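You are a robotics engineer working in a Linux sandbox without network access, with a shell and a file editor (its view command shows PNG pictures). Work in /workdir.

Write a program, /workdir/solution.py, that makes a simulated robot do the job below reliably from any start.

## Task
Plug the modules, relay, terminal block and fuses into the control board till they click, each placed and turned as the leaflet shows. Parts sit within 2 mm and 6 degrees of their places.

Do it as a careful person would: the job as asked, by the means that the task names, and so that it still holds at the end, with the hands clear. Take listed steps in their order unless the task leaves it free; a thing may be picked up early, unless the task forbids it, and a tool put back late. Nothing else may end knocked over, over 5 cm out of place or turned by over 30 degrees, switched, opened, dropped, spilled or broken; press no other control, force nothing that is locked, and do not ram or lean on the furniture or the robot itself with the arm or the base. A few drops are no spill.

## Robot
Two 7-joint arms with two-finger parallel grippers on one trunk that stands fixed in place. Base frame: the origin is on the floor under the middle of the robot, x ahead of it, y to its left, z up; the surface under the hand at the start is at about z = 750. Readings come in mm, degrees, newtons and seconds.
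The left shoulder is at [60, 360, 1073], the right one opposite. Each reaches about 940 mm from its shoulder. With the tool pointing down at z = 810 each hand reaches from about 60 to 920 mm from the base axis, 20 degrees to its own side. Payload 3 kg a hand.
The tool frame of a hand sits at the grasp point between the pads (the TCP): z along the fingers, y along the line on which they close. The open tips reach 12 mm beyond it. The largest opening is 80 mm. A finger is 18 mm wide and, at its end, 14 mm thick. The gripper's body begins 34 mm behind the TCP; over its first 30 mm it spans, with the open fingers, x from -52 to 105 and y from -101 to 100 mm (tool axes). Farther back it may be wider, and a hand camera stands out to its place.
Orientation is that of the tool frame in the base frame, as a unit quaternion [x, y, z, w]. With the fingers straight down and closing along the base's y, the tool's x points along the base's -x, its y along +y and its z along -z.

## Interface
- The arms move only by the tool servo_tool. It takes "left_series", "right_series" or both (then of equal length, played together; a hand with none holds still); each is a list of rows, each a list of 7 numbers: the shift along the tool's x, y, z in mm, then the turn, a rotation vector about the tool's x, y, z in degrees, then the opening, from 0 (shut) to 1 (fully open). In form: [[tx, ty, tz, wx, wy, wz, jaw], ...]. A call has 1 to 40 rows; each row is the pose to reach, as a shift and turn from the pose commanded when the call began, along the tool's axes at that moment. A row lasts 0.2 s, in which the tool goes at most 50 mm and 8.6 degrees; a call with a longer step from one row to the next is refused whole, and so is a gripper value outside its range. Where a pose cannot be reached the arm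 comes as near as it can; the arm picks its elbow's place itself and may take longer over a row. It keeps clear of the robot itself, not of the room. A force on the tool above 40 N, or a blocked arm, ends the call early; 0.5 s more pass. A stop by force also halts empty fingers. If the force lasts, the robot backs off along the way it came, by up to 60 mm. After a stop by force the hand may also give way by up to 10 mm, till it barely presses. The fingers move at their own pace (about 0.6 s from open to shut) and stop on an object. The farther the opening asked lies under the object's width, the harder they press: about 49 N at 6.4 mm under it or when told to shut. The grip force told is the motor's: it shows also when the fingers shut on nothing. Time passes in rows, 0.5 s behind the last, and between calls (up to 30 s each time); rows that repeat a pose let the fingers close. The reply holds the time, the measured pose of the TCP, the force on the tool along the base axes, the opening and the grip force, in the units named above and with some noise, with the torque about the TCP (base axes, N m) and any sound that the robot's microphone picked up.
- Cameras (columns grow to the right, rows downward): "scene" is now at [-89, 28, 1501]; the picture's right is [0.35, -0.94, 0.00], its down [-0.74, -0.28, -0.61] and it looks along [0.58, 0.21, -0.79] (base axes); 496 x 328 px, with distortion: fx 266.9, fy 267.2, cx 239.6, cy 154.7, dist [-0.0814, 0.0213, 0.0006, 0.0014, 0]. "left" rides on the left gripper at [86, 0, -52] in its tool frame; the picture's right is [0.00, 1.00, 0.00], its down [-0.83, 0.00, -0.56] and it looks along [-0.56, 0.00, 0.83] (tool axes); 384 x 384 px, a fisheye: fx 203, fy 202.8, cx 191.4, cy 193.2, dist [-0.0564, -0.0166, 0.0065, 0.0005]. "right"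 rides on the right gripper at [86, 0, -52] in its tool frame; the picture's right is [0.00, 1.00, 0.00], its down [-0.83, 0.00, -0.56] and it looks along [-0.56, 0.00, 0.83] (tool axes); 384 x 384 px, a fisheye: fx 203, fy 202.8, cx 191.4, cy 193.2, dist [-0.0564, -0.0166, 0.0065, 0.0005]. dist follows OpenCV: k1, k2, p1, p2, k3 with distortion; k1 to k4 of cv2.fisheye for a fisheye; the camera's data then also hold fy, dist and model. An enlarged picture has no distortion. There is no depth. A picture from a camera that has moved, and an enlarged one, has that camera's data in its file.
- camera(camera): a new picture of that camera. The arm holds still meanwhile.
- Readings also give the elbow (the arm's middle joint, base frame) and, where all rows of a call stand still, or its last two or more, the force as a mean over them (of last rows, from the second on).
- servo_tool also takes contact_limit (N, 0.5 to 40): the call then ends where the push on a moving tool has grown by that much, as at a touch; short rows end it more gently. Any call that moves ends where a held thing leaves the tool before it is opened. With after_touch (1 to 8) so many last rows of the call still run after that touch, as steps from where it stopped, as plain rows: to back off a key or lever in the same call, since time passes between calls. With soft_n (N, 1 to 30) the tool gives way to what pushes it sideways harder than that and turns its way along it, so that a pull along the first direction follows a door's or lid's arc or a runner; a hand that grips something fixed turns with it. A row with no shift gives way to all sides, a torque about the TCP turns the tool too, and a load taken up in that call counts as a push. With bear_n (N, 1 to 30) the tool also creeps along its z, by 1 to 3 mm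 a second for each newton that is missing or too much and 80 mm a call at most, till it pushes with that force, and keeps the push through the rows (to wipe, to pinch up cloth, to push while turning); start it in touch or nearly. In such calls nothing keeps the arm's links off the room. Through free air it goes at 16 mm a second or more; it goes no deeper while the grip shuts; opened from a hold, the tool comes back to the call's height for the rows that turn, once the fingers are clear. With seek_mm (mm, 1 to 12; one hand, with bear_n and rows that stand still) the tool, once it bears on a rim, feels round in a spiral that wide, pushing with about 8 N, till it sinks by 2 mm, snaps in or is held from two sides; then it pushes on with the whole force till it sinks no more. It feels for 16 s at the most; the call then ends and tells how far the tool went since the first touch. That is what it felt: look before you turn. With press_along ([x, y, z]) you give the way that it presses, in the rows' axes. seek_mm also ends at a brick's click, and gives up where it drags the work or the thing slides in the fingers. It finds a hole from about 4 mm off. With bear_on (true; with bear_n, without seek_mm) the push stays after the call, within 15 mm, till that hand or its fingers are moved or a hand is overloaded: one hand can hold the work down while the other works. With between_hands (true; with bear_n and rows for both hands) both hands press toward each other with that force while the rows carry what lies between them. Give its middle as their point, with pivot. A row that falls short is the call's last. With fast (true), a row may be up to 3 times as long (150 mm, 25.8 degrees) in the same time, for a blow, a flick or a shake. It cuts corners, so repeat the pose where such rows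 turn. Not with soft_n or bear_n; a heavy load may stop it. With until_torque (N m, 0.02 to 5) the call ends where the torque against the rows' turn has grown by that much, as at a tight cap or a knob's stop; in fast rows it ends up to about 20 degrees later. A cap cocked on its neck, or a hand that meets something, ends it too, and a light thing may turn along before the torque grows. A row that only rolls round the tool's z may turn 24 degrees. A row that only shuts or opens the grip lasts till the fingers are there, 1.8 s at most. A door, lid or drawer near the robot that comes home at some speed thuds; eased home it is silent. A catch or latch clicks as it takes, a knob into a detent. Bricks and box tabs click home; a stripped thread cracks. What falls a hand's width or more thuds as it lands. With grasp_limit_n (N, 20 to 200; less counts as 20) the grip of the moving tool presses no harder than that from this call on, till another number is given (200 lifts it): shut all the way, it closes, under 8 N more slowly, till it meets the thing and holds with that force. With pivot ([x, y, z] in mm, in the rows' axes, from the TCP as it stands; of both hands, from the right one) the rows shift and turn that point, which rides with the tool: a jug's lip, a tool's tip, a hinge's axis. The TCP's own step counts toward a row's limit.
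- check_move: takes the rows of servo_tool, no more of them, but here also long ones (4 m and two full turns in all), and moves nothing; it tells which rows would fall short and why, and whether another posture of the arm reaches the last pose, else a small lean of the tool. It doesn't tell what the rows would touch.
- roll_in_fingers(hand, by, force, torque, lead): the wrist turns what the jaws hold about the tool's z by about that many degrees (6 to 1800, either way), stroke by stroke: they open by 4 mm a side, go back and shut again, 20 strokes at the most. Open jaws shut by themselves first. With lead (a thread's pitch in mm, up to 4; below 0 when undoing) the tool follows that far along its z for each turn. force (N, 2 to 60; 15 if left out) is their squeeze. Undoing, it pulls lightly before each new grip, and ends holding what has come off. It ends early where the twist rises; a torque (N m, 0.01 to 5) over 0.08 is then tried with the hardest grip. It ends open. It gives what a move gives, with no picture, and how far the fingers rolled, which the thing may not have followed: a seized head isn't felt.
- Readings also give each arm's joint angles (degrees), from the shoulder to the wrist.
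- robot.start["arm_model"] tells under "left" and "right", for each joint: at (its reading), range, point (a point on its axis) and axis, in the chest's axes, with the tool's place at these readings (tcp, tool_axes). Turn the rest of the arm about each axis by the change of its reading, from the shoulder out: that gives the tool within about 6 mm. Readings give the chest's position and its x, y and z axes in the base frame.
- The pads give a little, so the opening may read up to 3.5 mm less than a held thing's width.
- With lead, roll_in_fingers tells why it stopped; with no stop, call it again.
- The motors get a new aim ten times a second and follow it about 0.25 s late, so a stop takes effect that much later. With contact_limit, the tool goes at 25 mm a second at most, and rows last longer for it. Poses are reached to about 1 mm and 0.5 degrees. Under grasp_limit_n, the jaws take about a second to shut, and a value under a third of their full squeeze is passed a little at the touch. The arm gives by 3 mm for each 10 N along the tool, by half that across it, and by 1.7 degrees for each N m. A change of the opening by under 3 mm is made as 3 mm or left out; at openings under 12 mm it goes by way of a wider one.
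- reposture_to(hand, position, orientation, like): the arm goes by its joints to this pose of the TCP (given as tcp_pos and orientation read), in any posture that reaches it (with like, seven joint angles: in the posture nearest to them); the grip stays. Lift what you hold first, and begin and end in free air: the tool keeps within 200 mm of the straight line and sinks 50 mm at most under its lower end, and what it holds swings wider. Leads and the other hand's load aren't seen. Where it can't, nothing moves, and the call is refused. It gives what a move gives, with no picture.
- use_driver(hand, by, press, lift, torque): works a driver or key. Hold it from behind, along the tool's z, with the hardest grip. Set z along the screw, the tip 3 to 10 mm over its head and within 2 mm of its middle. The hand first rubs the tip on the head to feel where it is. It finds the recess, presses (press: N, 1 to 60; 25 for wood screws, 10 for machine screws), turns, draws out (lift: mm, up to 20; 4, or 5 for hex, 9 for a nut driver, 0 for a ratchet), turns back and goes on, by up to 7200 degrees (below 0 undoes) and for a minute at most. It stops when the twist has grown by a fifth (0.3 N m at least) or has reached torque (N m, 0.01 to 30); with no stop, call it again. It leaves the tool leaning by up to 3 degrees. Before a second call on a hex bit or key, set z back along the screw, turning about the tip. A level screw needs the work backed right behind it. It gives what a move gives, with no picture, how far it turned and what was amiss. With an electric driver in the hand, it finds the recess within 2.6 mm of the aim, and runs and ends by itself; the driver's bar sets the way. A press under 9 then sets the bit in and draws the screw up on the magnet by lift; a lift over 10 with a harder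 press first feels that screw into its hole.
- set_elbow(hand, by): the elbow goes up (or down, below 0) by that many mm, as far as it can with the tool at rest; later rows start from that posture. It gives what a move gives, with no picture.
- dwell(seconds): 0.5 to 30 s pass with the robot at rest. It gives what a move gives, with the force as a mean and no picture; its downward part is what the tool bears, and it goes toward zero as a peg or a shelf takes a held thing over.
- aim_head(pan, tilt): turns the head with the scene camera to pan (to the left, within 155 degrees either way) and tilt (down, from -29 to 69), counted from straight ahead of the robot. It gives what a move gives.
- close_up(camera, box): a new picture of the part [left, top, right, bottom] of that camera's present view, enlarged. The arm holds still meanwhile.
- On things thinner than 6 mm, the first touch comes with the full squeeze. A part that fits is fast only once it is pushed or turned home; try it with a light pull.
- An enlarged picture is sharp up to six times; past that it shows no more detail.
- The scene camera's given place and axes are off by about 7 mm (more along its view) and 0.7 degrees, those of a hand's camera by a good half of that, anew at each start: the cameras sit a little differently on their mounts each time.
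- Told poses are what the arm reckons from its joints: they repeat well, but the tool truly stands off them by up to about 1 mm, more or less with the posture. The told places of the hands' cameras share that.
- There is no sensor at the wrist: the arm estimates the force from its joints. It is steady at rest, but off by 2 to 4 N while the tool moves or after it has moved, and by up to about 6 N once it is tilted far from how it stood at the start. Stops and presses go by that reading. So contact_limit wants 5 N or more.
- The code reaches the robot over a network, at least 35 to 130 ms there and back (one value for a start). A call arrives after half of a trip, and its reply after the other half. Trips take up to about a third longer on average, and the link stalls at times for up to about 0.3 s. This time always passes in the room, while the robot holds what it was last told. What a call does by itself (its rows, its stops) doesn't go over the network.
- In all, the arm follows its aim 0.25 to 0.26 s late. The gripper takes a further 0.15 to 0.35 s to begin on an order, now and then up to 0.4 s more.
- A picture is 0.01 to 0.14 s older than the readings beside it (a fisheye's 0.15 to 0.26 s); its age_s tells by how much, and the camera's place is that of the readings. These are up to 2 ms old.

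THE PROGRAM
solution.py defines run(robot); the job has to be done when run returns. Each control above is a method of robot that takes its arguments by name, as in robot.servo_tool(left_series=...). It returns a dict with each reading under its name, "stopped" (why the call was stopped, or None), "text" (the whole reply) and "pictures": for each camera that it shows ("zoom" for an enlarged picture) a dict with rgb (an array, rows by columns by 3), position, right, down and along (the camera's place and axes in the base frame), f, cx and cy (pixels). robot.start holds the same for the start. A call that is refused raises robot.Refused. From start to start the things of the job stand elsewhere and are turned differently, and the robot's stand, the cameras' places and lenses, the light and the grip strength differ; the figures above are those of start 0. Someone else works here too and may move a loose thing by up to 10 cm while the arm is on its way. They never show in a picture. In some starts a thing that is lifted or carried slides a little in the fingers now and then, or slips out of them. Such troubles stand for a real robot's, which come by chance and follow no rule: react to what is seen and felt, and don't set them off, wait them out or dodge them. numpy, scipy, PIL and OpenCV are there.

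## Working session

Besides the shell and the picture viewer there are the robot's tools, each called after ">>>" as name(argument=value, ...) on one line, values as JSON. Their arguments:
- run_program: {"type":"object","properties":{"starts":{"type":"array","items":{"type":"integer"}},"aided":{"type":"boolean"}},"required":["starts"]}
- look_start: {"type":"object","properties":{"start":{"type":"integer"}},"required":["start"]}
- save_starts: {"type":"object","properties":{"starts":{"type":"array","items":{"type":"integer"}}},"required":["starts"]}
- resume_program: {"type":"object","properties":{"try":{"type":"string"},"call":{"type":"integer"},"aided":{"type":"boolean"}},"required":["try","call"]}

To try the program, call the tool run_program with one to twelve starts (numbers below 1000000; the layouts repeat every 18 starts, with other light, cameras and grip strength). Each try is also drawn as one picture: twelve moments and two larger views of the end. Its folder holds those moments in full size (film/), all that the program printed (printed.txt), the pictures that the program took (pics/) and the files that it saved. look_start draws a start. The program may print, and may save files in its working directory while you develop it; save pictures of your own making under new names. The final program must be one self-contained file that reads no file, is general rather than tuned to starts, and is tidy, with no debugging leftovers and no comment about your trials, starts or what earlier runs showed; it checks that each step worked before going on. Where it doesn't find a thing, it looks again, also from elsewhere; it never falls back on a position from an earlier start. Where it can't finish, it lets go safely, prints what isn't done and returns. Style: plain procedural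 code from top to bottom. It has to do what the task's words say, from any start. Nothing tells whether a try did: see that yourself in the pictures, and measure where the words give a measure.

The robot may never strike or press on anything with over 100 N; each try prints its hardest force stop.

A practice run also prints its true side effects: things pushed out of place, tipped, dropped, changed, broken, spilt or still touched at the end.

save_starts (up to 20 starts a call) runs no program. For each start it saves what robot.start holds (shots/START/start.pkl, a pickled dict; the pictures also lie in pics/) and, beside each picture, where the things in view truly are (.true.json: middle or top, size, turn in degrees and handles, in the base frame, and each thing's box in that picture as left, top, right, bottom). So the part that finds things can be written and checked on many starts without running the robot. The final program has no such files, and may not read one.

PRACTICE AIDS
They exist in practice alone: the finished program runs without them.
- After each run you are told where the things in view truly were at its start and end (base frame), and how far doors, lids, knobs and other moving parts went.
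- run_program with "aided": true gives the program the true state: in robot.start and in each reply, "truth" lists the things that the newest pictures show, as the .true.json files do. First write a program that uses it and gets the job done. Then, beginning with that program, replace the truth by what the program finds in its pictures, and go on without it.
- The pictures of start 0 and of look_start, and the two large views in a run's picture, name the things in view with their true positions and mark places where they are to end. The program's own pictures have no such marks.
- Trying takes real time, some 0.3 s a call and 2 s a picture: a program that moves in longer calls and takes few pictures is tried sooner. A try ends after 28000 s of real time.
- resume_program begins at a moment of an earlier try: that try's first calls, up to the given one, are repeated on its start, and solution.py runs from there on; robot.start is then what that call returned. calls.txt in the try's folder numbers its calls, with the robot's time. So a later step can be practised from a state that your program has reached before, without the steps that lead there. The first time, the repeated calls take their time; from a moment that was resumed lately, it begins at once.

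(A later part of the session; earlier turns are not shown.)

```bash
cd /workdir; cat src/10_head.py src/20_models.py src/30_vision.py
```

```text
import itertools

import cv2
import numpy as np
from scipy.optimize import least_squares
from scipy.spatial.transform import Rotation

EX, EY, EZ = np.eye(3)


def unit(v):
    return v / np.linalg.norm(v, axis=-1, keepdims=True)


def frame(turn=(0, 0, 0), shift=(0, 0, 0)):
    """A 4 x 4 pose from a rotation vector in degrees and a shift in mm."""
    pose = np.eye(4)
    pose[:3, :3] = Rotation.from_rotvec(np.array(turn, float), degrees=True).as_matrix()
    pose[:3, 3] = shift
    return pose


def posed(axes, place):
    """A pose from its x, y and z axes and its origin."""
    return frame(Rotation.from_matrix(np.array(axes, float).T).as_rotvec(degrees=True), place)


def turn_of(pose):
    return Rotation.from_matrix(pose[:3, :3]).as_rotvec(degrees=True)


def inverse(pose):
    return np.linalg.inv(pose)


def carry(pose, points):
    return np.asarray(points, float) @ pose[:3, :3].T + pose[:3, 3]


def nudged(pose, step):
    """The pose shifted by step[:3] and turned about its own origin by step[3:], both in outer axes."""
    new = frame(step[3:]) @ pose
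    new[:3, 3] = pose[:3, 3] + step[:3]
    return new


def apart(a, b):
    """The step that nudges pose b into pose a."""
    return np.r_[a[:3, 3] - b[:3, 3], turn_of(a @ inverse(b))]


def close(a, b, mm, degrees):
    step = apart(a, b)
    return np.linalg.norm(step[:3]) < mm and np.linalg.norm(step[3:]) < degrees
# Each stuff's red, green and blue when the mat is in balance, and how far its hue, saturation and log brightness stray.
COLOURS = {
    'mat': (66, 89, 109, 0.010, 0.025, 0.60), 'black': (44, 41, 38, 0.020, 0.030, 0.45),
    'steel': (165, 158, 145, 0.015, 0.025, 0.45), 'cream': (186, 172, 140, 0.012, 0.022, 0.45),
    'wood': (169, 138, 90, 0.015, 0.030, 0.50), 'gold': (155, 124, 62, 0.015, 0.070, 0.55),
    'red': (150, 42, 36, 0.040, 0.130, 0.60), 'orange': (195, 112, 44, 0.016, 0.060, 0.60),
    'green': (50, 128, 62, 0.030, 0.080, 0.65), 'purple': (85, 47, 116, 0.025, 0.065, 0.70),
    'blue': (52, 93, 170, 0.012, 0.070, 0.55), 'navy': (55, 80, 130, 0.012, 0.065, 0.50),
}
STUFF = {name: k for k, name in enumerate(COLOURS)}
BACKGROUND = STUFF['mat']
PITCH = 2.54


def misfit_table():
    """For every colour, in steps of 4, how badly it suits each stuff, from 0 to 4."""
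    colours = np.stack(np.meshgrid(*[np.arange(3, 257, 4.0)] * 3, indexing='ij'), -1)
    total, white, costs = colours.sum(-1), np.array([0.345, 0.336, 0.319]), []
    for name, (*like, hue, saturation, light) in COLOURS.items():
        tint = np.array(like) / sum(like) - white
        off = colours / total[..., None] - white - tint
        along = off @ unit(tint)
        cost = ((off ** 2).sum(-1) - along ** 2) / (hue + 2 / total) ** 2 + along ** 2 / (saturation + 3 / total) ** 2
        costs.append(np.minimum(0.5 * cost + 0.5 * (np.log(total / sum(like)) / light) ** 2, 2.5 if name == 'mat' else 4))
    return np.stack(costs, -1).astype(np.float32)


def block_edges(middle, half, disc, spacing):
    """Points along a block's edges, each with the edge's direction and the normals of its two faces."""
    if disc:
        for angle in np.arange(0, 2 * np.pi, spacing / half[0]):
            out = np.array([np.cos(angle), np.sin(angle), 0])
            yield middle + out * half[0] + EZ * half[2], np.cross(EZ, out), (EZ, EZ + out)
        return
    for k, si, sj in itertools.product(range(3), (-1, 1), (-1, 1)):
        run, a, b = np.eye(3)[k], si * np.eye(3)[k - 1], sj * np.eye(3)[k - 2]
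        count = int(2 * half[k] / spacing)
        for t in (2 * np.arange(count) + 1 - count) / max(count, 1):
            yield middle + (a + b + run * t) * half, run, (a, b)


def make_model(blocks, spacing):
    """A model from blocks (stuff, middle, size and maybe 'disc'), with points along the blocks' edges."""
    owner, points, runs, faces = zip(*((n, *edge) for n, block in enumerate(blocks)
                                       for edge in block_edges(block[1], np.array(block[2]) / 2, len(block) > 3, spacing)))
    middles, sizes = (np.array([block[k] for block in blocks], float) for k in (1, 2))
    low, high = middles - sizes / 2, middles + sizes / 2
    return dict(points=np.array(points), runs=np.array(runs), faces=np.array(faces), owner=np.array(owner),
                low=low, high=high, middle=(low.min(0) + high.max(0)) / 2,
                radius=np.linalg.norm(high.max(0) - low.min(0)) / 2,
                stuff=np.array([STUFF[block[0]] for block in blocks]))


def bounds(model):
    return model['low'].min(0), model['high'].max(0)


def hand_boxes(gap, margin=0.0):
    """The fingers, the gripper's body and its camera as boxes in the tool frame."""
    boxes = [((-21, -104, -100), (21, 104, -34)), ((-52, -16, -88), (-20, 16, -46))]
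    for side in (-1, 1):
        for wide, inner, outer, back, front in ((9, 0, 14, -7, 12), (10, 8, 20, -15, -7), (11, 9, 28, -34, -15)):
            ys = sorted((side * (gap / 2 + inner), side * (gap / 2 + outer)))
            boxes.append(((-wide, ys[0], back), (wide, ys[1], front)))
    boxes = np.array(boxes, float)
    return boxes[:, 0] - margin, boxes[:, 1] + margin


def board_blocks():
    """The control board: x to its right, y to its back, z up from the middle of its top face."""
    sockets = [('black', (-46, -22 + y), (40.6, 5.25)) for y in (-7.62, 7.62)]
    for x in (-57, -19, 19, 57):
        sockets += [('red', (x - 6.35, 30), (5.25, 22.8)), ('black', (x + 6.35, 30), (5.25, 22.8))]
    sockets += [('cream', (19, -6), (24.05, 10.05)), ('cream', (19, -36), (24.05, 10.05)),
                ('cream', (51.9, -6), (5.25, 12.65)), ('cream', (64.1, -6), (5.25, 7.55)),
                ('green', (58, -38), (24.45, 12.05))]
    return ([(stuff, (*middle, SOCKET_TOP / 2), (*size, SOCKET_TOP)) for stuff, middle, size in sockets]
            + [('black', (0, 0, -0.8), (170, 110, 1.6)), ('wood', (0, 0, -13.5), (200, 124, 9))])


def holder_blocks():
    """The loose parts holder, from the middle of its underside."""
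    cups = [((-26, 26), (21.2, 14), (14, 7)), ((26, 26), (28.1, 14), (21, 7)), ((-26, -26), (22.6, 7.5), (15.5, 1.5)),
            ((26, -26), (22.6, 7.5), (15.5, 1.5))]
    return ([('steel', (0, 0, 2.4), (96, 104, 4.8))] + [('steel', (*at, 9), (*size, 8.5)) for at, size, _ in cups]
            + [('black', (*at, 13.25), (*hole, 0.1)) for at, _, hole in cups])


def pin_row(x, count, top, along_x=False):
    places = [(x, y) for y in (np.arange(count) - (count - 1) / 2) * PITCH]
    return [('gold', (*place[::-1 if along_x else 1], (top - 6) / 2), (0.64, 0.64, top + 6)) for place in places]


# A part's frame has the board's axes when it is plugged in, and its origin where it then meets its socket.
def processor_blocks():
    return ([('navy', (0, 0, 3.35), (44.8, 18.3, 1.6)), ('steel', (-17, 0, 7.3), (13.6, 11.9, 6.3)),
             ('black', (-23.8, 0, 7.3), (0.2, 9, 3.8)), ('black', (5.1, 0, 4.6), (10, 10, 0.9)),
             ('steel', (16.5, 0, 5.15), (4.5, 5.9, 2))]
            + [('black', (0, y, 1.27), (38.1, 2.54, 2.54)) for y in (-7.62, 7.62)]
            + pin_row(-7.62, 15, 4.95, True) + pin_row(7.62, 15, 4.95, True))


def driver_blocks(stuff):
    return ([(stuff, (0, 0, 3.35), (15.2, 20.3, 1.6)), (stuff, (0, 2.45, 5.6), (11.2, 13.85, 2.9)),
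             ('red', (-6.35, 0, 1.27), (2.54, 20.25, 2.54)), ('black', (6.35, 0, 1.27), (2.54, 20.25, 2.54)),
             ('steel', (0, -7.7, 5.15), (4.6, 4.6, 2), 'disc')]
            + [(stuff, (2.55 * k, 2.45, 11.6), (1, 13.85, 9.05)) for k in range(-2, 3)]
            + pin_row(-6.35, 8, 4.95) + pin_row(6.35, 8, 4.95))


def relay_blocks():
    return ([('orange', (0, 0, 7.75), axis + (18.2, 14.5, 14.5)) for axis in (EX, EY, EZ)]
            + [('black', (-7.1, 0, 15.5), (3, 13.2, 0.1))] + pin_row(-6.1, 4, 0) + pin_row(6.1, 2, 0))


def terminal_blocks():
    ways = np.arange(-3, 4, 2) * PITCH
    return ([('green', (0, 0, 6.2), (20.7, 12.5, 12)), ('green', (0, 0, -3.55), (19.9, 6.75, 7.5))]
            + [('steel', (x, -2.45, 12.2), (3.85, 3.85, 0.2), 'disc') for x in ways]
            + [('black', (x, -6.25, 5.25), (3.4, 0.2, 4.5)) for x in ways])


def fuse_blocks(stuff):
    return ([(stuff, (0, 0, 5.35), (18.5, 4.2, 10.7)), (stuff, (0, 0, 11.6), (19.2, 5.2, 1.8))]
            + [('steel', (x, 0, -3.25), (5.25, 0.65, 6.5)) for x in (-4.65, 4.65)])


MISFITS = misfit_table()
SOCKET_TOP = 8.45
BOARD_HEIGHT = 17.0
HOLDER = make_model(holder_blocks(), 1.5)
BOARD = make_model(board_blocks(), 1.5)
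MODELS = {name: make_model(blocks, 0.7) for name, blocks in {
    'processor': processor_blocks(), 'purple driver': driver_blocks('purple'), 'green driver': driver_blocks('green'),
    'relay': relay_blocks(), 'terminal block': terminal_blocks(), 'red fuse': fuse_blocks('red'),
    'blue fuse': fuse_blocks('blue')}.items()}
# The leaflet's steps: each part with its socket on the board.
STEPS = [('processor', -46, -22), ('purple driver', -57, 30), ('purple driver', -19, 30), ('purple driver', 19, 30),
         ('green driver', 57, 30), ('relay', 58, -6), ('terminal block', 58, -38), ('red fuse', 19, -6),
         ('blue fuse', 19, -36)]
INNER_WEIGHT = 0.3


def project(view, points):
    local = carry(view['inward'], points)
    if 'dist' not in view:
        return local[..., :2] / np.maximum(local[..., 2:], 1.0) * view['f'] + view['centre']
    off = np.linalg.norm(local[..., :2], axis=-1, keepdims=True) + 1e-9
    angle = np.arctan2(off, local[..., 2:])
    return local[..., :2] / off * angle * np.polyval([*view['dist'][::-1], 1], angle ** 2) * view['f'] + view['centre']


def rays(view, pixels):
    flat = (np.asarray(pixels, float) - view['centre']) / view['f']
    return unit(np.concatenate([flat, np.ones(flat.shape[:-1] + (1,))], -1) @ view['pose'][:3, :3].T)


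def placed(view, pose):
    return dict(view, pose=pose, inward=inverse(pose))


def cast(eye, ways, low, high):
    """Distance along each ray to each axis-parallel box, infinite where it misses."""
    slow = (1 / np.where(np.abs(ways) < 1e-7, 1e-7, ways)).astype(np.float32)
    near, far = np.float32(0), np.float32(np.inf)
    for k in range(3):
        a = slow[:, k, None] * (low[:, k] - eye[k]).astype(np.float32)
        b = slow[:, k, None] * (high[:, k] - eye[k]).astype(np.float32)
        near, far = np.maximum(near, np.minimum(a, b)), np.minimum(far, np.maximum(a, b))
    return np.where(far > near, near, np.inf)


def screen_distance(view, ways):
    """How far each ray gets before it meets something known to stand in the view."""
    reach = np.full(len(ways), np.inf)
    for pose, low, high in view['screens']:
        eye = carry(inverse(pose), view['pose'][:3, 3])
        reach = np.minimum(reach, cast(eye, ways @ pose[:3, :3], low, high).min(1))
    return reach


def stuff_along(model, pose, view, ways):
    """The model's stuff that each ray meets first, or BACKGROUND, and the distance to it."""
    eye = carry(inverse(pose), view['pose'][:3, 3])
    reach = cast(eye, ways @ pose[:3, :3], model['low'], model['high'])
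    first = reach.min(1)
    return np.where(np.isfinite(first), model['stuff'][reach.argmin(1)], BACKGROUND), first


def misfit(colours, stuff):
    index = np.clip(colours / 4, 0, 63).astype(int)
    return MISFITS[index[..., 0], index[..., 1], index[..., 2], stuff]


def sample(view, pixels):
    grid = pixels.astype(np.float32)
    return cv2.remap(view['image'], grid[..., 0], grid[..., 1], cv2.INTER_LINEAR, borderMode=cv2.BORDER_REPLICATE)


def inside(view, pixels, margin=3):
    return ((pixels > margin) & (pixels < np.array(view['image'].shape[1::-1]) - 1 - margin)).all(-1)


def seen_edges(model, pose, view):
    """The model's edge points that the view should show: pixel, outward normal, stuff on both sides, and
    how each moves along its normal when the pose is nudged."""
    camera = view['pose'][:3, 3]
    eye = carry(inverse(pose), camera)
    toward = eye - model['points']
    facing = (np.einsum('nk,nfk->nf', toward, model['faces']) > 0).sum(1)
    world = carry(pose, model['points'])
    pixels = project(view, world)
    pick = np.nonzero((facing > 0) & inside(view, pixels))[0]
    length = np.linalg.norm(toward[pick], axis=1)
    reach = cast(eye, -toward[pick] / length[:, None], model['low'], model['high'])
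    reach[np.arange(len(pick)), model['owner'][pick]] = np.inf
    clear = np.minimum(reach.min(1, initial=np.inf), screen_distance(view, unit(world[pick] - camera)))
    pick = pick[clear > length - 0.1]
    world, pixels = world[pick], pixels[pick]
    along = unit(project(view, world + 0.1 * model['runs'][pick] @ pose[:3, :3].T) - pixels + 1e-9)
    normal = along[:, ::-1] * [1, -1]
    outward = project(view, world + 0.1 * model['faces'][pick].sum(1) @ pose[:3, :3].T) - pixels
    normal *= np.where((outward * normal).sum(1) < 0, -1, 1)[:, None]
    slope = np.stack([((project(view, world + 0.1 * e) - pixels) * normal).sum(1) * 10 for e in (EX, EY, EZ)], 1)
    own = model['stuff'][model['owner'][pick]]
    beyond = stuff_along(model, pose, view, rays(view, pixels + 1.5 * normal))[0]
    outline = facing[pick] == 1
    return dict(pick=pick, pixels=pixels, normal=normal, own=own, beyond=np.where(outline, beyond, own),
                outline=outline, slope=np.c_[slope, np.radians(np.cross(world - pose[:3, 3], slope))])


def edge_profiles(view, edges, steps):
    tangent = edges['normal'][:, ::-1] * [1, -1]
    line = edges['pixels'][:, None] + edges['normal'][:, None] * steps[:, None]
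    return sum(sample(view, line + k * tangent[:, None]) for k in (-1.5, 0, 1.5)) / 3


def border_strength(view, edges, steps):
    """Along each edge point's normal, how much each place looks like the border between its two stuffs (0 to 1)."""
    colours = edge_profiles(view, edges, steps)
    lean = np.clip(misfit(colours, edges['beyond'][:, None]) - misfit(colours, edges['own'][:, None]), -1.5, 1.5)
    kernel = np.array([[1, 1, 1, 0, -1, -1, -1]], np.float32) / 9
    return np.maximum(cv2.filter2D(lean.astype(np.float32), -1, kernel, borderType=cv2.BORDER_REPLICATE), 0)


def best_peaks(strength, steps, reach):
    """For each row the offset and height of its best peak, near ones preferred."""
    middle = strength[:, 1:-1]
    peaks = (middle >= strength[:, 2:]) & (middle > strength[:, :-2]) & (np.abs(steps[1:-1]) <= reach)
    peaks &= (strength[:, 2:] > 0) & (strength[:, :-2] > 0)
    worth = np.where(peaks, np.sqrt(middle) * np.exp(-0.5 * (steps[1:-1] / reach) ** 2), 0)
    rows, k = np.arange(len(worth)), worth.argmax(1) + 1
    a, b, c = strength[rows, k - 1], strength[rows, k], strength[rows, k + 1]
    offset = steps[k] + (steps[1] - steps[0]) * np.clip(0.5 * (a - c) / np.minimum(a - 2 * b + c, -1e-6), -1, 1)
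    return offset, np.where(worth.max(1) > 0, b, 0)


def edge_offsets(model, pose, view, reach, sharp):
    """Finds the model's edges within reach (mm) of where the pose puts them: by colour, or by contrast if sharp.
    Gives the edges, their offsets in pixels, their weights and the reach in pixels."""
    edges = seen_edges(model, pose, view)
    usable = ((edges['own'] != edges['beyond']) | sharp) & ((edges['own'] != STUFF['gold']) | (reach < PITCH / 3))
    edges = {key: value[usable] for key, value in edges.items()}
    reach = max(reach * view['f'] / np.linalg.norm(pose[:3, 3] - view['pose'][:3, 3]), 1.5)
    if not len(edges['pick']):
        return edges, np.zeros(0), np.zeros(0), reach
    if sharp:
        steps = np.arange(-reach - 2, reach + 2.1, 0.5)
        colours = edge_profiles(view, edges, steps)
        contrast = np.linalg.norm(colours[:, 2:] - colours[:, :-2], axis=2)
        rise = cv2.filter2D(misfit(colours, edges['own'][:, None]), -1, np.array([[-1, -1, -1, 0, 1, 1, 1]]) / 3)
        contrast[(rise[:, 1:-1] < -0.4) & (edges['own'] != edges['beyond'])[:, None]] = 0
        offset, height = best_peaks(contrast, steps[1:-1], reach)
        weight = np.clip((height - 3) / 12, 0, 1) * np.where(edges['outline'], 1, INNER_WEIGHT)
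    else:
        stride = max(reach / 10, 0.7)
        steps = np.arange(-reach - 4 * stride, reach + 4.1 * stride, stride)
        offset, weight = best_peaks(border_strength(view, edges, steps), steps, reach)
    return edges, offset, weight, reach


def align(model, pose, views, reaches, sharp=False, doubt=None, prior=None):
    """Moves the pose till the model's edges lie on those of the views. doubt is the 6 x 6 covariance of the prior
    pose. Gives the pose, the share of edges that agree and the information that the views hold about the pose."""
    stiff = np.linalg.inv(np.diag([20.0] * 3 + [30.0] * 3) ** 2 if doubt is None else doubt)
    prior = pose if prior is None else prior
    agreed, known = 0.0, np.zeros((6, 6))
    for reach in reaches:
        found = [edge_offsets(model, pose, view, reach, sharp) for view in views]
        slope = np.concatenate([f[0]['slope'] / f[3] for f in found])
        offset = np.concatenate([f[1] / f[3] for f in found])
        weight = np.concatenate([f[2] for f in found])
        if weight.sum() < 5:
            return pose, 0.0, np.zeros((6, 6))
        step = np.zeros(6)
        for width in (1.0, 0.6, 0.4, 0.3, 0.25):
            trust = weight / (1 + ((offset - slope @ step) / width) ** 2) ** 2
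            known = slope.T * trust @ slope
            step = np.linalg.solve(known + stiff, slope.T @ (trust * offset) + stiff @ apart(prior, pose))
        pose = nudged(pose, step)
        counted = np.concatenate([(f[0]['own'] != f[0]['beyond']) | (f[0]['own'] == BACKGROUND) for f in found])
        agreed = ((weight > 0.2) & (np.abs(offset - slope @ step) < 0.5))[counted].sum() / max(counted.sum(), 1)
    return pose, agreed, known


def edge_candidates(model, pose, view, reach):
    """For each edge point that the view should show: how it moves when the pose is nudged, and the offsets (mm) and
    weights of the likeliest edges in the picture within reach of it."""
    edges = seen_edges(model, pose, view)
    edges = {key: value[edges['own'] != STUFF['gold']] for key, value in edges.items()}
    if not len(edges['pick']):
        return np.zeros((3, 0, 6))
    scale = view['f'] / np.linalg.norm(pose[:3, 3] - view['pose'][:3, 3])
    steps = np.arange(-reach * scale - 3, reach * scale + 3, 0.5)
    colours = edge_profiles(view, edges, steps)
    contrast = np.linalg.norm(colours[:, 7:-3] - colours[:, 3:-7], axis=2)
    suits = np.exp(-misfit(colours, edges['own'][:, None]) / 2)
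    inner, outer = suits[:, :-10], suits[:, 10:]
    apt = np.where((edges['own'] == edges['beyond'])[:, None], np.minimum(inner, outer), inner * (1.2 - outer))
    weight = np.clip((contrast - 4) / 14, 0, 1) * (0.25 + np.minimum(1.5 * apt, 0.75))
    weight *= contrast >= cv2.dilate(contrast, np.ones((1, 7)))
    best = np.argsort(-weight, axis=1)[:, :6]
    return edges['slope'] / scale, steps[5:-5][best] / scale, np.take_along_axis(weight, best, 1)


def hunt(model, pose, view, doubt, prior):
    """Aligns the model from many starts round the pose at once, each as far off as the doubt allows, and gives the
    pose in which most edges agree."""
    slope, offsets, weights = (column.astype(np.float32) for column in edge_candidates(model, pose, view, 3.5))
    stiff, wish = np.linalg.inv(doubt) * 0.25, apart(prior, pose)
    steps = np.random.default_rng(0).multivariate_normal(np.zeros(6), doubt, 160) * np.linspace(0, 1.2, 160)[:, None]
    products = (slope[:, :, None] * slope[:, None]).reshape(-1, 36)
    for width in (0.5, 0.5, 0.4, 0.4, 0.3, 0.3, 0.2, 0.2, 0.15, 0.15):
        misses = offsets - (steps.astype(np.float32) @ slope.T)[..., None]
        pulls = weights / (1 + (misses / width) ** 2) ** 2
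        total = pulls.sum(2) + 0.3
        known = ((1 - 0.3 / total) @ products).reshape(-1, 6, 6) + stiff
        push = ((pulls * misses).sum(2) / total) @ slope + (wish - steps) @ stiff
        steps += 1.5 * np.linalg.solve(known, push[..., None])[..., 0]
    score = pulls.max(2).sum(1) - 4 * ((wish - steps) @ stiff * (wish - steps)).sum(1)
    return nudged(pose, steps[score.argmax()])


def agreement(model, pose, view):
    """The share of the model's edges that the view bears out."""
    _, offsets, weights = edge_candidates(model, pose, view, 0.6)
    return (weights / (1 + (offsets / 0.3) ** 2) ** 2).max(1).sum() / (len(weights) + 10)


def tracked(model, pose, view, doubt=np.diag([2, 2, 2, 6, 6, 6]) ** 2):
    """The pose within the doubt of the given one that the view's edges bear out best."""
    found = pose
    for _ in range(3):
        last, found = found, hunt(model, found, view, doubt, pose)
        if close(found, last, 0.6, 2):
            break
    return found
```

```bash
cd /workdir; cat src/35_search.py src/40_robot.py src/42_arm.py src/43_space.py
```

```text
COMMON = [STUFF[name] for name in ('black', 'steel', 'cream', 'wood')]


def grid_round(view, point, radius, count):
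    """A square grid of places that faces the camera and covers a ball round the point, and its mesh in mm."""
    ticks = np.linspace(-radius, radius, count)
    offset = point - view['pose'][:3, 3]
    across = unit(np.cross(view['pose'][:3, 1], offset))
    return point + ticks[None, :, None] * across + ticks[:, None, None] * np.cross(unit(offset), across), ticks[1] - ticks[0]


def patch_of(view, places, mesh):
    """What the view shows toward a grid of places: for each ray how much better each stuff explains its colour than
    what would lie there anyway."""
    pixels = project(view, places)
    ways = unit(places - view['pose'][:3, 3]).reshape(-1, 3)
    colours, seen = sample(view, pixels).reshape(-1, 3), inside(view, pixels, 0).ravel()
    costs = misfit(colours, slice(None))
    plain = np.minimum(costs[:, BACKGROUND], costs[:, COMMON].min(1) + 0.7)
    for model, pose in view['backdrop']:
        plain = np.minimum(plain, costs[np.arange(len(costs)), stuff_along(model, pose, view, ways)[0]])
    gain = np.clip(plain[:, None] - costs, -2, 2) * seen[:, None]
    gain[:, BACKGROUND] = 0
    return dict(view=view, places=places, mesh=mesh, ways=ways, gain=gain,
                screened=np.where(seen, screen_distance(view, ways), 0))


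def evidence(model, pose, patches):
    """How well colours and edges bear the pose out: summed in square mm a view, and as a mean from -2 to 3."""
    total, area = 0.0, 1e-9
    for patch in patches:
        stuff, distance = stuff_along(model, pose, patch['view'], patch['ways'])
        hit = np.nonzero(distance < patch['screened'])[0]
        edges, _, weight, _ = edge_offsets(model, pose, patch['view'], 0.5, True)
        support = (weight / np.where(edges['outline'], 1, INNER_WEIGHT)).sum() / max(len(weight), 1)
        total += (patch['gain'][hit, stuff[hit]] + support).sum() * patch['mesh'] ** 2
        area += len(hit) * patch['mesh'] ** 2
    return total / len(patches), total / area


def nearest_point(eyes, ways, guess, pull):
    """The point nearest to all the rays, drawn lightly toward the guess."""
    across = np.eye(3) - ways[:, :, None] * ways[:, None, :]
    return np.linalg.solve(across.sum(0) + pull * np.eye(3), np.einsum('nij,nj->i', across, eyes) + pull * guess)


def slid(model, turn, point, patches):
    """The model in that turn, slid from the point to where the coarse patches show it best, and its score."""
    pose = nudged(turn, np.r_[point - carry(turn, model['middle']), 0, 0, 0])
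    score, eyes, ways = 0.0, [], []
    for patch in patches:
        places, count = patch['places'], len(patch['places'])
        drawn = stuff_along(model, pose, patch['view'], patch['ways'])[0].reshape(count, count)
        gain = np.pad(patch['gain'].reshape(count, count, -1), ((7, 7), (7, 7), (0, 0)))
        match = sum(cv2.matchTemplate(gain[..., k].copy(), (drawn == k).astype(np.float32), cv2.TM_CCORR)
                    for k in set(model['stuff']))
        row, column = np.array(np.unravel_index(match.argmax(), match.shape)) - 7
        eyes.append(patch['view']['pose'][:3, 3])
        ways.append(point + row * (places[1, 0] - places[0, 0]) + column * (places[0, 1] - places[0, 0]) - eyes[-1])
        score += match.max() * patch['mesh'] ** 2
    return score, nudged(pose, np.r_[nearest_point(np.array(eyes), unit(np.array(ways)), point, 0.01) - point, 0, 0, 0])


def distinct(scored, count, degrees):
    """The best few of the scored poses that differ from one another in their turn."""
    kept = []
    for _, pose in sorted(scored, key=lambda item: -item[0]):
        if len(kept) < count and all(np.linalg.norm(apart(pose, other)[3:]) > degrees for other in kept):
            kept.append(pose)
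    return kept


def rough_poses(model, point, views):
    """The likeliest ways in which the part may lie or lean near the point."""
    patches = [patch_of(view, *grid_round(view, point, model['radius'] + 4, 44)) for view in views]
    for patch in patches:
        patch['gain'][patch['screened'] < np.linalg.norm(point - patch['view']['pose'][:3, 3])] = 0
    sides = [(0, 0, 0), (180, 0, 0), (90, 0, 0), (-90, 0, 0), (0, 90, 0), (0, -90, 0)]
    lying = [slid(model, frame((0, 0, heading)) @ frame(side), point, patches)
             for side in sides for heading in range(0, 360, 15)]
    leaning = [slid(model, frame(lean) @ pose, point, patches) for pose in distinct(lying, 16, 25)
               for lean in ((30, 0, 0), (-30, 0, 0), (0, 30, 0), (0, -30, 0))]
    return distinct(lying, 7, 35) + distinct(leaning, 3, 35)


def twins(model, pose):
    """The pose turned by half turns about the part's own axes, which leave its outline much the same."""
    middle = frame(shift=(model['middle'] * EZ))
    return [pose @ middle @ frame(180 * axis) @ inverse(middle) for axis in (EX, EY)] + [pose @ frame((0, 0, 180))]


def settled(model, pose, views, reaches=(3, 2.5, 2, 1.5, 1.2, 1)):
    return align(model, align(model, pose, views, reaches)[0], views, (0.8, 0.6, 0.4), sharp=True)[0]


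def dressed(view, things):
    """The view with known things in it, which hide what is behind them and account for their own colours."""
    return dict(view, backdrop=things, screens=view['screens'] + [(pose, m['low'], m['high']) for m, pose in things])


def best_pose(model, point, views, known=()):
    """The pose near the point that suits the views best, with its summed and its mean evidence."""
    patches = [patch_of(view, *grid_round(view, point, model['radius'] + 10, 150)) for view in views]
    poses = [settled(model, pose, views) for pose in [*known, *rough_poses(model, point, views)]]
    best = max(poses, key=lambda pose: evidence(model, pose, patches))
    best = max([best] + [settled(model, twin, views) for twin in twins(model, best)[:2]],
               key=lambda pose: evidence(model, pose, patches))
    best = max([best, twins(model, best)[2]], key=lambda pose: evidence(model, pose, patches))
    return best, *evidence(model, best, patches)
OTHER = {'left': 'right', 'right': 'left'}
live = dict(clicked=False)
site = dict(loose=[], plugged=[], holders=[], spurned=[], mismatches=[])
hands = {'left': dict(side=1, jaw=80.0), 'right': dict(side=-1, jaw=80.0)}


def act(control, **arguments):
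    """Calls a control of the robot, keeps its readings and notes a part's click, or its pop on coming out again.
    A call that is refused counts as stopped."""
    try:
        live['now'] = getattr(live['robot'], control)(**arguments)
    except live['robot'].Refused as refusal:
        live['now'] = dict(live['now'], stopped=f'refused: {refusal}', heard='')
    heard = live['now'].get('heard', '')
    live['clicked'] = (live['clicked'] or 'snap' in heard) and 'pop' not in heard
    return live['now']


def tool(hand):
    pose = frame(shift=live['now'][hand + '_tcp_pos'])
    pose[:3, :3] = Rotation.from_quat(live['now'][hand + '_orientation']).as_matrix()
    return pose


def gap(hand):
    return live['now'][hand + '_finger_gap']


def downward(heading, place=(0, 0, 0), lean=(0, 0, 0)):
    """The tool pointing down at a heading, then leaned by a rotation vector."""
    return frame(lean, place) @ frame((0, 0, heading)) @ frame((0, 180, 0))


def lean_and_heading(hand, pose):
    """The arguments of downward for a pose, with the heading counted within the wrist's range."""
    axis = np.cross(-EZ, pose[:3, 2])
    lean = unit(axis + 1e-12) * np.degrees(np.arctan2(np.linalg.norm(axis), -pose[2, 2]))
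    closing = (frame(-lean) @ pose)[:3, 1]
    reach = pose[:3, 3] - 200 * pose[:3, 2] - hands[hand]['shoulder']
    middle = np.degrees(np.arctan2(reach[1], reach[0])) - 45 * hands[hand]['side']
    return np.r_[lean, (np.degrees(np.arctan2(-closing[0], closing[1])) - middle + 180) % 360 - 180 + middle]


def between(hand, start, end, stride=35.0):
    """The poses on the direct way from start to end, a row's step apart."""
    a, b = (np.r_[pose[:3, 3], lean_and_heading(hand, pose)] for pose in (start, end))
    count = int(max(np.linalg.norm((b - a)[:3]) / stride, np.linalg.norm((b - a)[3:]) * 5 / stride)) + 1
    return [downward(c[6], c[:3], c[3:6]) for c in np.linspace(a, b, count + 1)[1:]]


def rows_for(hand, poses):
    back = inverse(tool(hand))
    return [[*map(float, (back @ pose)[:3, 3]), *map(float, turn_of(back @ pose)), hands[hand]['jaw'] / 80]
            for pose in poses]


def glide(hand, target, stride=35.0, **options):
    """Goes straight to the target and comes to rest; tells whether it got there."""
    for _ in range(6):
        poses = between(hand, tool(hand), target, stride)
        reply = act('servo_tool', **{hand + '_series': rows_for(hand, (poses + [target])[:20])}, **options)
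        if reply['stopped'] or len(poses) < 20:
            break
    miss = apart(target, tool(hand))
    return not reply['stopped'] and np.linalg.norm(miss[:3]) < 5 and np.linalg.norm(miss[3:]) < 3


def set_jaw(hand, opening, **options):
    hands[hand]['jaw'] = opening
    act('servo_tool', **{hand + '_series': [[0, 0, 0, 0, 0, 0, opening / 80]] * 3}, **options)


def told_camera(picture):
    return posed([picture['right'], picture['down'], picture['along']], picture['position'])


def camera(hand):
    return tool(hand) @ hands[hand]['mount'] @ hands[hand]['fix']


def view_of(hand, picture):
    """A picture of that hand's camera with its true pose, its white balance and the hands that stand in it."""
    told, other = told_camera(picture), OTHER[hand]
    at = told @ inverse(hands[hand]['mount'])
    view = dict(image=picture['rgb'].astype(np.float32) * hands[hand]['gain'], f=picture['f'], tool=at, backdrop=[],
                centre=np.array([picture['cx'], picture['cy']]),
                screens=[(at, *hand_boxes(gap(hand), 0.5)), (tool(other), *hand_boxes(gap(other), 1.5))])
    if picture.get('model') == 'fisheye':
        view['dist'] = picture['dist']
    return placed(view, told @ hands[hand]['fix'])


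def look(hand, point, radius):
    """An enlarged view from that hand's camera of a ball round the point."""
    whole = placed(view_of(hand, hands[hand]['lens']), camera(hand))
    half = int(np.clip(whole['f'] * np.arctan2(radius, np.linalg.norm(point - whole['pose'][:3, 3])), 32, 140))
    left, top = np.clip(project(whole, point) - half, 0, np.array(whole['image'].shape[1::-1]) - 2 * half).astype(int)
    box = [int(edge) for edge in (left, top, left + 2 * half, top + 2 * half)]
    return view_of(hand, live['robot'].close_up(camera=hand, box=box)['pictures']['zoom'])


def glance(hand):
    return view_of(hand, live['robot'].camera(camera=hand)['pictures'][hand])


def set_up(robot):
    live.update(robot=robot, now=robot.start)
    for hand, kit in hands.items():
        lens = robot.start['pictures'][hand]
        kit.update(lens=lens, mount=inverse(tool(hand)) @ told_camera(lens), fix=np.eye(4), gain=np.ones(3, np.float32))
        model = robot.start['arm_model'][hand]
        chest = posed(robot.start['chest axes'], robot.start['chest position'])
        kit.update(model=model, chest=chest, tip=posed(model['tool_axes'], model['tcp']),
                   shoulder=carry(chest, model['point'][0]))
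def links_at(hand, angles):
    """The points and axes of the arm's joints at these angles, and the tool's pose."""
    model = hands[hand]['model']
    pose, points, axes = hands[hand]['chest'], [], []
    for at, point, axis, angle in zip(model['at'], np.array(model['point']), unit(np.array(model['axis'])), angles):
        points.append(carry(pose, point))
        axes.append(pose[:3, :3] @ axis)
        joint = np.eye(4)
        joint[:3, :3] = cv2.Rodrigues(axis * np.radians(angle - at))[0]
        joint[:3, 3] = point - joint[:3, :3] @ point
        pose = pose @ joint
    return np.array(points), np.array(axes), pose @ hands[hand]['tip']


def posture_for(hand, pose, swivel):
    """The joint angles, with the third at swivel, that reach the pose well within their ranges, or None."""
    side, free = hands[hand]['side'], [0, 1, 3, 4, 5, 6]
    reach = pose[:3, 3] - 200 * pose[:3, 2] - hands[hand]['shoulder']
    bearing = np.degrees(np.arctan2(reach[1], reach[0]))
    angles = np.array([-side * bearing - 0.8 * swivel, 15, swivel, 125, 0, 50,
                       side * (lean_and_heading(hand, pose)[3] - bearing)])
    for _ in range(25):
        points, axes, at = links_at(hand, angles)
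        miss = apart(pose, at)
        if np.abs(miss).max() < 0.05:
            low, high = np.array(hands[hand]['model']['range']).T
            return angles if (np.minimum(angles - low, high - angles) > 4).all() and angles[3] > 42 else None
        slope = np.c_[np.radians(np.cross(axes, at[:3, 3] - points)), axes][free].T
        step = np.linalg.solve(slope.T @ slope + 0.01 * np.eye(6), slope.T @ miss)
        angles[free] += step * min(1, 25 / np.abs(step).max())
    return None


def swing_to(hand, angles):
    """Moves the arm by its joints into the posture; tells whether it got there."""
    pose = links_at(hand, angles)[2]
    reply = act('reposture_to', hand=hand, position=pose[:3, 3].tolist(), like=angles.tolist(),
                orientation=Rotation.from_matrix(pose[:3, :3]).as_quat().tolist())
    return not reply['stopped'] and np.linalg.norm(apart(pose, tool(hand))) < 8
REACH = 800


def solids(pose, low, high, margin):
    """Boxes in a pose's frame, as rows of middle, axes, half sizes and the margin to keep round them."""
    low, high = np.atleast_2d(np.array(low, float), np.array(high, float))
    return np.c_[carry(pose, (low + high) / 2), np.tile(pose[:3, :3].T.ravel(), (len(low), 1)), (high - low) / 2,
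                 np.broadcast_to(margin, len(low))]


def rod(a, b, radius):
    run = unit(b - a)
    across = unit(np.cross(run, (0.3, 0.5, 0.8)))
    return np.r_[(a + b) / 2, run, across, np.cross(run, across), np.linalg.norm(b - a) / 2, 0, 0, radius]


def clearance(ours, theirs):
    """The least gap between two sets of solids, by separating axes, up to 30 mm; below 0 where they meet."""
    sizes = [np.linalg.norm(rows[:, 12:15], axis=1) + rows[:, 15] for rows in (ours, theirs)]
    i, j = np.nonzero(np.linalg.norm(ours[:, None, :3] - theirs[:, :3], axis=2) < sizes[0][:, None] + sizes[1] + 30)
    a, b = ours[i], theirs[j]
    own, other, offset = a[:, 3:12].reshape(-1, 3, 3), b[:, 3:12].reshape(-1, 3, 3), (b - a)[:, None, :3]
    lines = unit(np.hstack([own, other, np.cross(own[:, :, None], other[:, None]).reshape(-1, 9, 3), offset]) + 1e-9)
    spans = np.hstack([own * a[:, 12:15, None], other * b[:, 12:15, None]])
    gaps = np.abs((lines * offset).sum(2)) - np.abs(lines @ spans.transpose(0, 2, 1)).sum(2)
    return (gaps.max(1) - a[:, 15] - b[:, 15]).min(initial=30)


def hand_solids(pose, opening):
    low, high = hand_boxes(opening)
    wrist = [((20, -14, -100), (80, 14, -62)), ((78, -20, -88), (110, 20, -44)), ((-95, -32, -155), (50, 32, -100))]
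    return np.vstack([solids(pose, low, high, np.where(high[:, 2] > -34, 0, 3)),
                      solids(pose, *np.array(wrist).transpose(1, 0, 2), 3)])


def arm_solids(hand, points, axes, pose):
    """The arm's links from the shoulder to the flange as rounded rods."""
    shoulder, elbow, wrist, down = points[0], points[3], points[5], pose[:3, 2]
    upper, flange = 0.2 * shoulder + 0.8 * points[2], pose[:3, 3] - 207 * down
    fore, bulge = wrist + 280 * hands[hand]['side'] * axes[4], -82 * hands[hand]['side'] * axes[5]
    return np.array([rod(shoulder, upper, 62), rod(upper, elbow, 62), rod(elbow - 60 * axes[3], elbow + 60 * axes[3], 64),
                     rod(elbow, fore, 62), rod(fore, (fore + wrist) / 2, 60), rod(wrist, wrist + bulge, 56),
                     rod((2 * fore + wrist) / 3 + bulge / 2, wrist + bulge, 50), rod(wrist, flange, 52),
                     rod(flange - 45 * down, flange + 75 * down, 50)])


def limb(hand, angles):
    """The whole arm with its hand and whatever the fingers may hold."""
    links = links_at(hand, angles)
    return np.vstack([arm_solids(hand, *links), hand_solids(links[2], gap(hand)),
                      solids(links[2], (-23, -10, 0), (23, 10, 26), 0)])


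def widened(rows, margin):
    return rows + margin * np.eye(16)[15]


def standing(but=None):
    """The table, the wall on its left, the clutter on its right, the leaning leaflet and the things on the mat."""
    back, left, _, right = site['borders']
    things = [(part['model'], part['pose']) for part in site['loose'] + site['plugged'] if part is not but]
    return np.vstack([solids(site['mat'], (-900, -900, -200), (900, 900, 0), 0.3),
                      solids(left, (-1500, 35, -800), (1500, 400, 1500), 6),
                      solids(right, (-900, 130, 0), (900, 900, 185), 0),
                      solids(back @ frame((-26, 0, 0)), (-900, 0, -100), (900, 400, 900), 7)]
                     + [solids(pose, model['low'] - (2, 2, 0), model['high'] + (2, 2, 0), 0.3) for model, pose in fixtures()]
                     + [solids(pose, *bounds(model), 1) for model, pose in things])


def fixtures():
    return [(BOARD, site['board'])] + [(HOLDER, pose) for pose in site['holders']]


def joints(hand):
    return np.array(live['now'][hand + '_joint angles'])


def posture_through(hand, poses, opening, room):
    """A posture for the first of the poses from which the hand can go through the others clear of the room."""
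    far = max(np.linalg.norm(pose[:3, 3] - 200 * pose[:3, 2] - hands[hand]['shoulder']) for pose in poses) > REACH
    if far or any(clearance(hand_solids(pose, opening), room) < 0 for pose in poses[::-1]):
        return None
    best = (10, None)
    for swivel in (0, -20, 20, -40, 40):
        ends = [posture_for(hand, pose, swivel) for pose in (poses[0], poses[-1])]
        if ends[0] is None or ends[1] is None:
            continue
        spare = min(clearance(arm_solids(hand, *links_at(hand, angles)), room) for angles in ends)
        best = max(best, (spare, ends[0]), key=lambda item: item[0])
        if spare > 25:
            break
    return best[1]


def swing_fits(hand, start, end):
    """Whether the tool keeps near its straight line, and above the floor that the robot sets for such a swing."""
    places = np.array([links_at(hand, angles)[2][:3, 3] for angles in np.linspace(start, end, 9)])
    stray = np.linalg.norm(places - np.linspace(places[0], places[-1], 9), axis=1).max()
    return stray < 190 and places[:, 2].min() > places[[0, -1], 2].min() - 42


def way_clear(hand, stops, room):
    """Whether the arm keeps clear of the room through these postures; near their ends it may be as close as there."""
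    legs = list(zip(stops, stops[1:]))
    if any(stop is None for stop in stops) or not all(swing_fits(hand, *leg) for leg in legs):
        return False
    ends = [(links_at(hand, stop)[2][:3, 3], clearance(limb(hand, stop), room) - 1) for stop in (stops[0], stops[-1])]
    for start, end in legs:
        for angles in np.linspace(start, end, int(np.abs(end - start).max() / 3) + 3):
            place = links_at(hand, angles)[2][:3, 3]
            least = min(9, *(spare + np.linalg.norm(place - there) / 15 for there, spare in ends))
            if clearance(limb(hand, angles), room) < least:
                return False
    return True


def eased(hand, angles, toward):
    """The posture with the tool drawn a little way toward a point in the open."""
    pose = links_at(hand, angles)[2]
    way = toward - pose[:3, 3]
    return posture_for(hand, nudged(pose, np.r_[way * min(1, 110 / (np.linalg.norm(way) + 1)), 0, 0, 0]), angles[2])


def wide_routes(hand, start, goal):
    """Stops between two postures for a few long swings, by way of the open air."""
    yield []
    middle = open_air(hand)
    out, hub, into = eased(hand, start, middle), posture_for(hand, downward(0, middle), 0), eased(hand, goal, middle)
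    yield from ([into], [out], [out, into], [hub], [out, hub], [hub, into], [out, hub, into])


def low_routes(hand, start, goal):
    """Stops a short way apart between two postures, on or a little above the tool's straight line."""
    ends = [links_at(hand, angles)[2] for angles in (start, goal)]
    for rise, forth, stride in itertools.product((0, 15, 30, 55, 90), (0, 40), (150, 90)):
        poses = between(hand, *ends, stride)[:-1]
        swivels = np.linspace(start[2], goal[2], len(poses) + 2)[1:-1]
        inward = [forth * unit((open_air(hand) - pose[:3, 3]) * (1, 1, 0)) + rise * EZ for pose in poses]
        yield [posture_for(hand, frame(shift=way) @ pose, swivel) for way, pose, swivel in zip(inward, poses, swivels)]


def travel(hand, goal):
    """Takes the arm to a posture by a way that is clear of everything known, and a low one if it carries a part;
    tells whether it got there."""
    room = np.vstack([standing(), widened(limb(OTHER[hand], joints(OTHER[hand])), 10)])
    kinds = (low_routes, wide_routes) if hands[hand]['jaw'] == 0 and gap(hand) > 1.5 else (wide_routes, low_routes)
    for kind in kinds if goal is not None else []:
        start = joints(hand)
        for route in kind(hand, start, goal):
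            if way_clear(hand, [start, *route, goal], room):
                if all(swing_to(hand, stop) for stop in [*route, goal]):
                    return True
                if not (live['now']['stopped'] or '').startswith('refused'):
                    return False
                if np.abs(joints(hand) - start).max() > 3:
                    break
    return False


def open_air(hand):
    """A point with room all round, over that hand's side of the mat."""
    point = carry(site['mat'], (0 if hand == 'left' else 230, -90, 230))
    return np.r_[np.clip(point[0], 420, 520), point[1:]]


def go_to(hand, pose):
    there = np.linalg.norm(apart(pose, tool(hand))) < 5
    return there or travel(hand, posture_through(hand, [pose], gap(hand), standing()))


def park(hand):
    """Takes the hand out of the other one's way."""
    aside = carry(site['mat'], (-120, 0, 480) if hand == 'left' else (580, 0, 360))
    parked = go_to(hand, downward(0, (400, *aside[1:])))
    if parked:
        hands[hand]['parked'] = joints(hand)
    return parked
```

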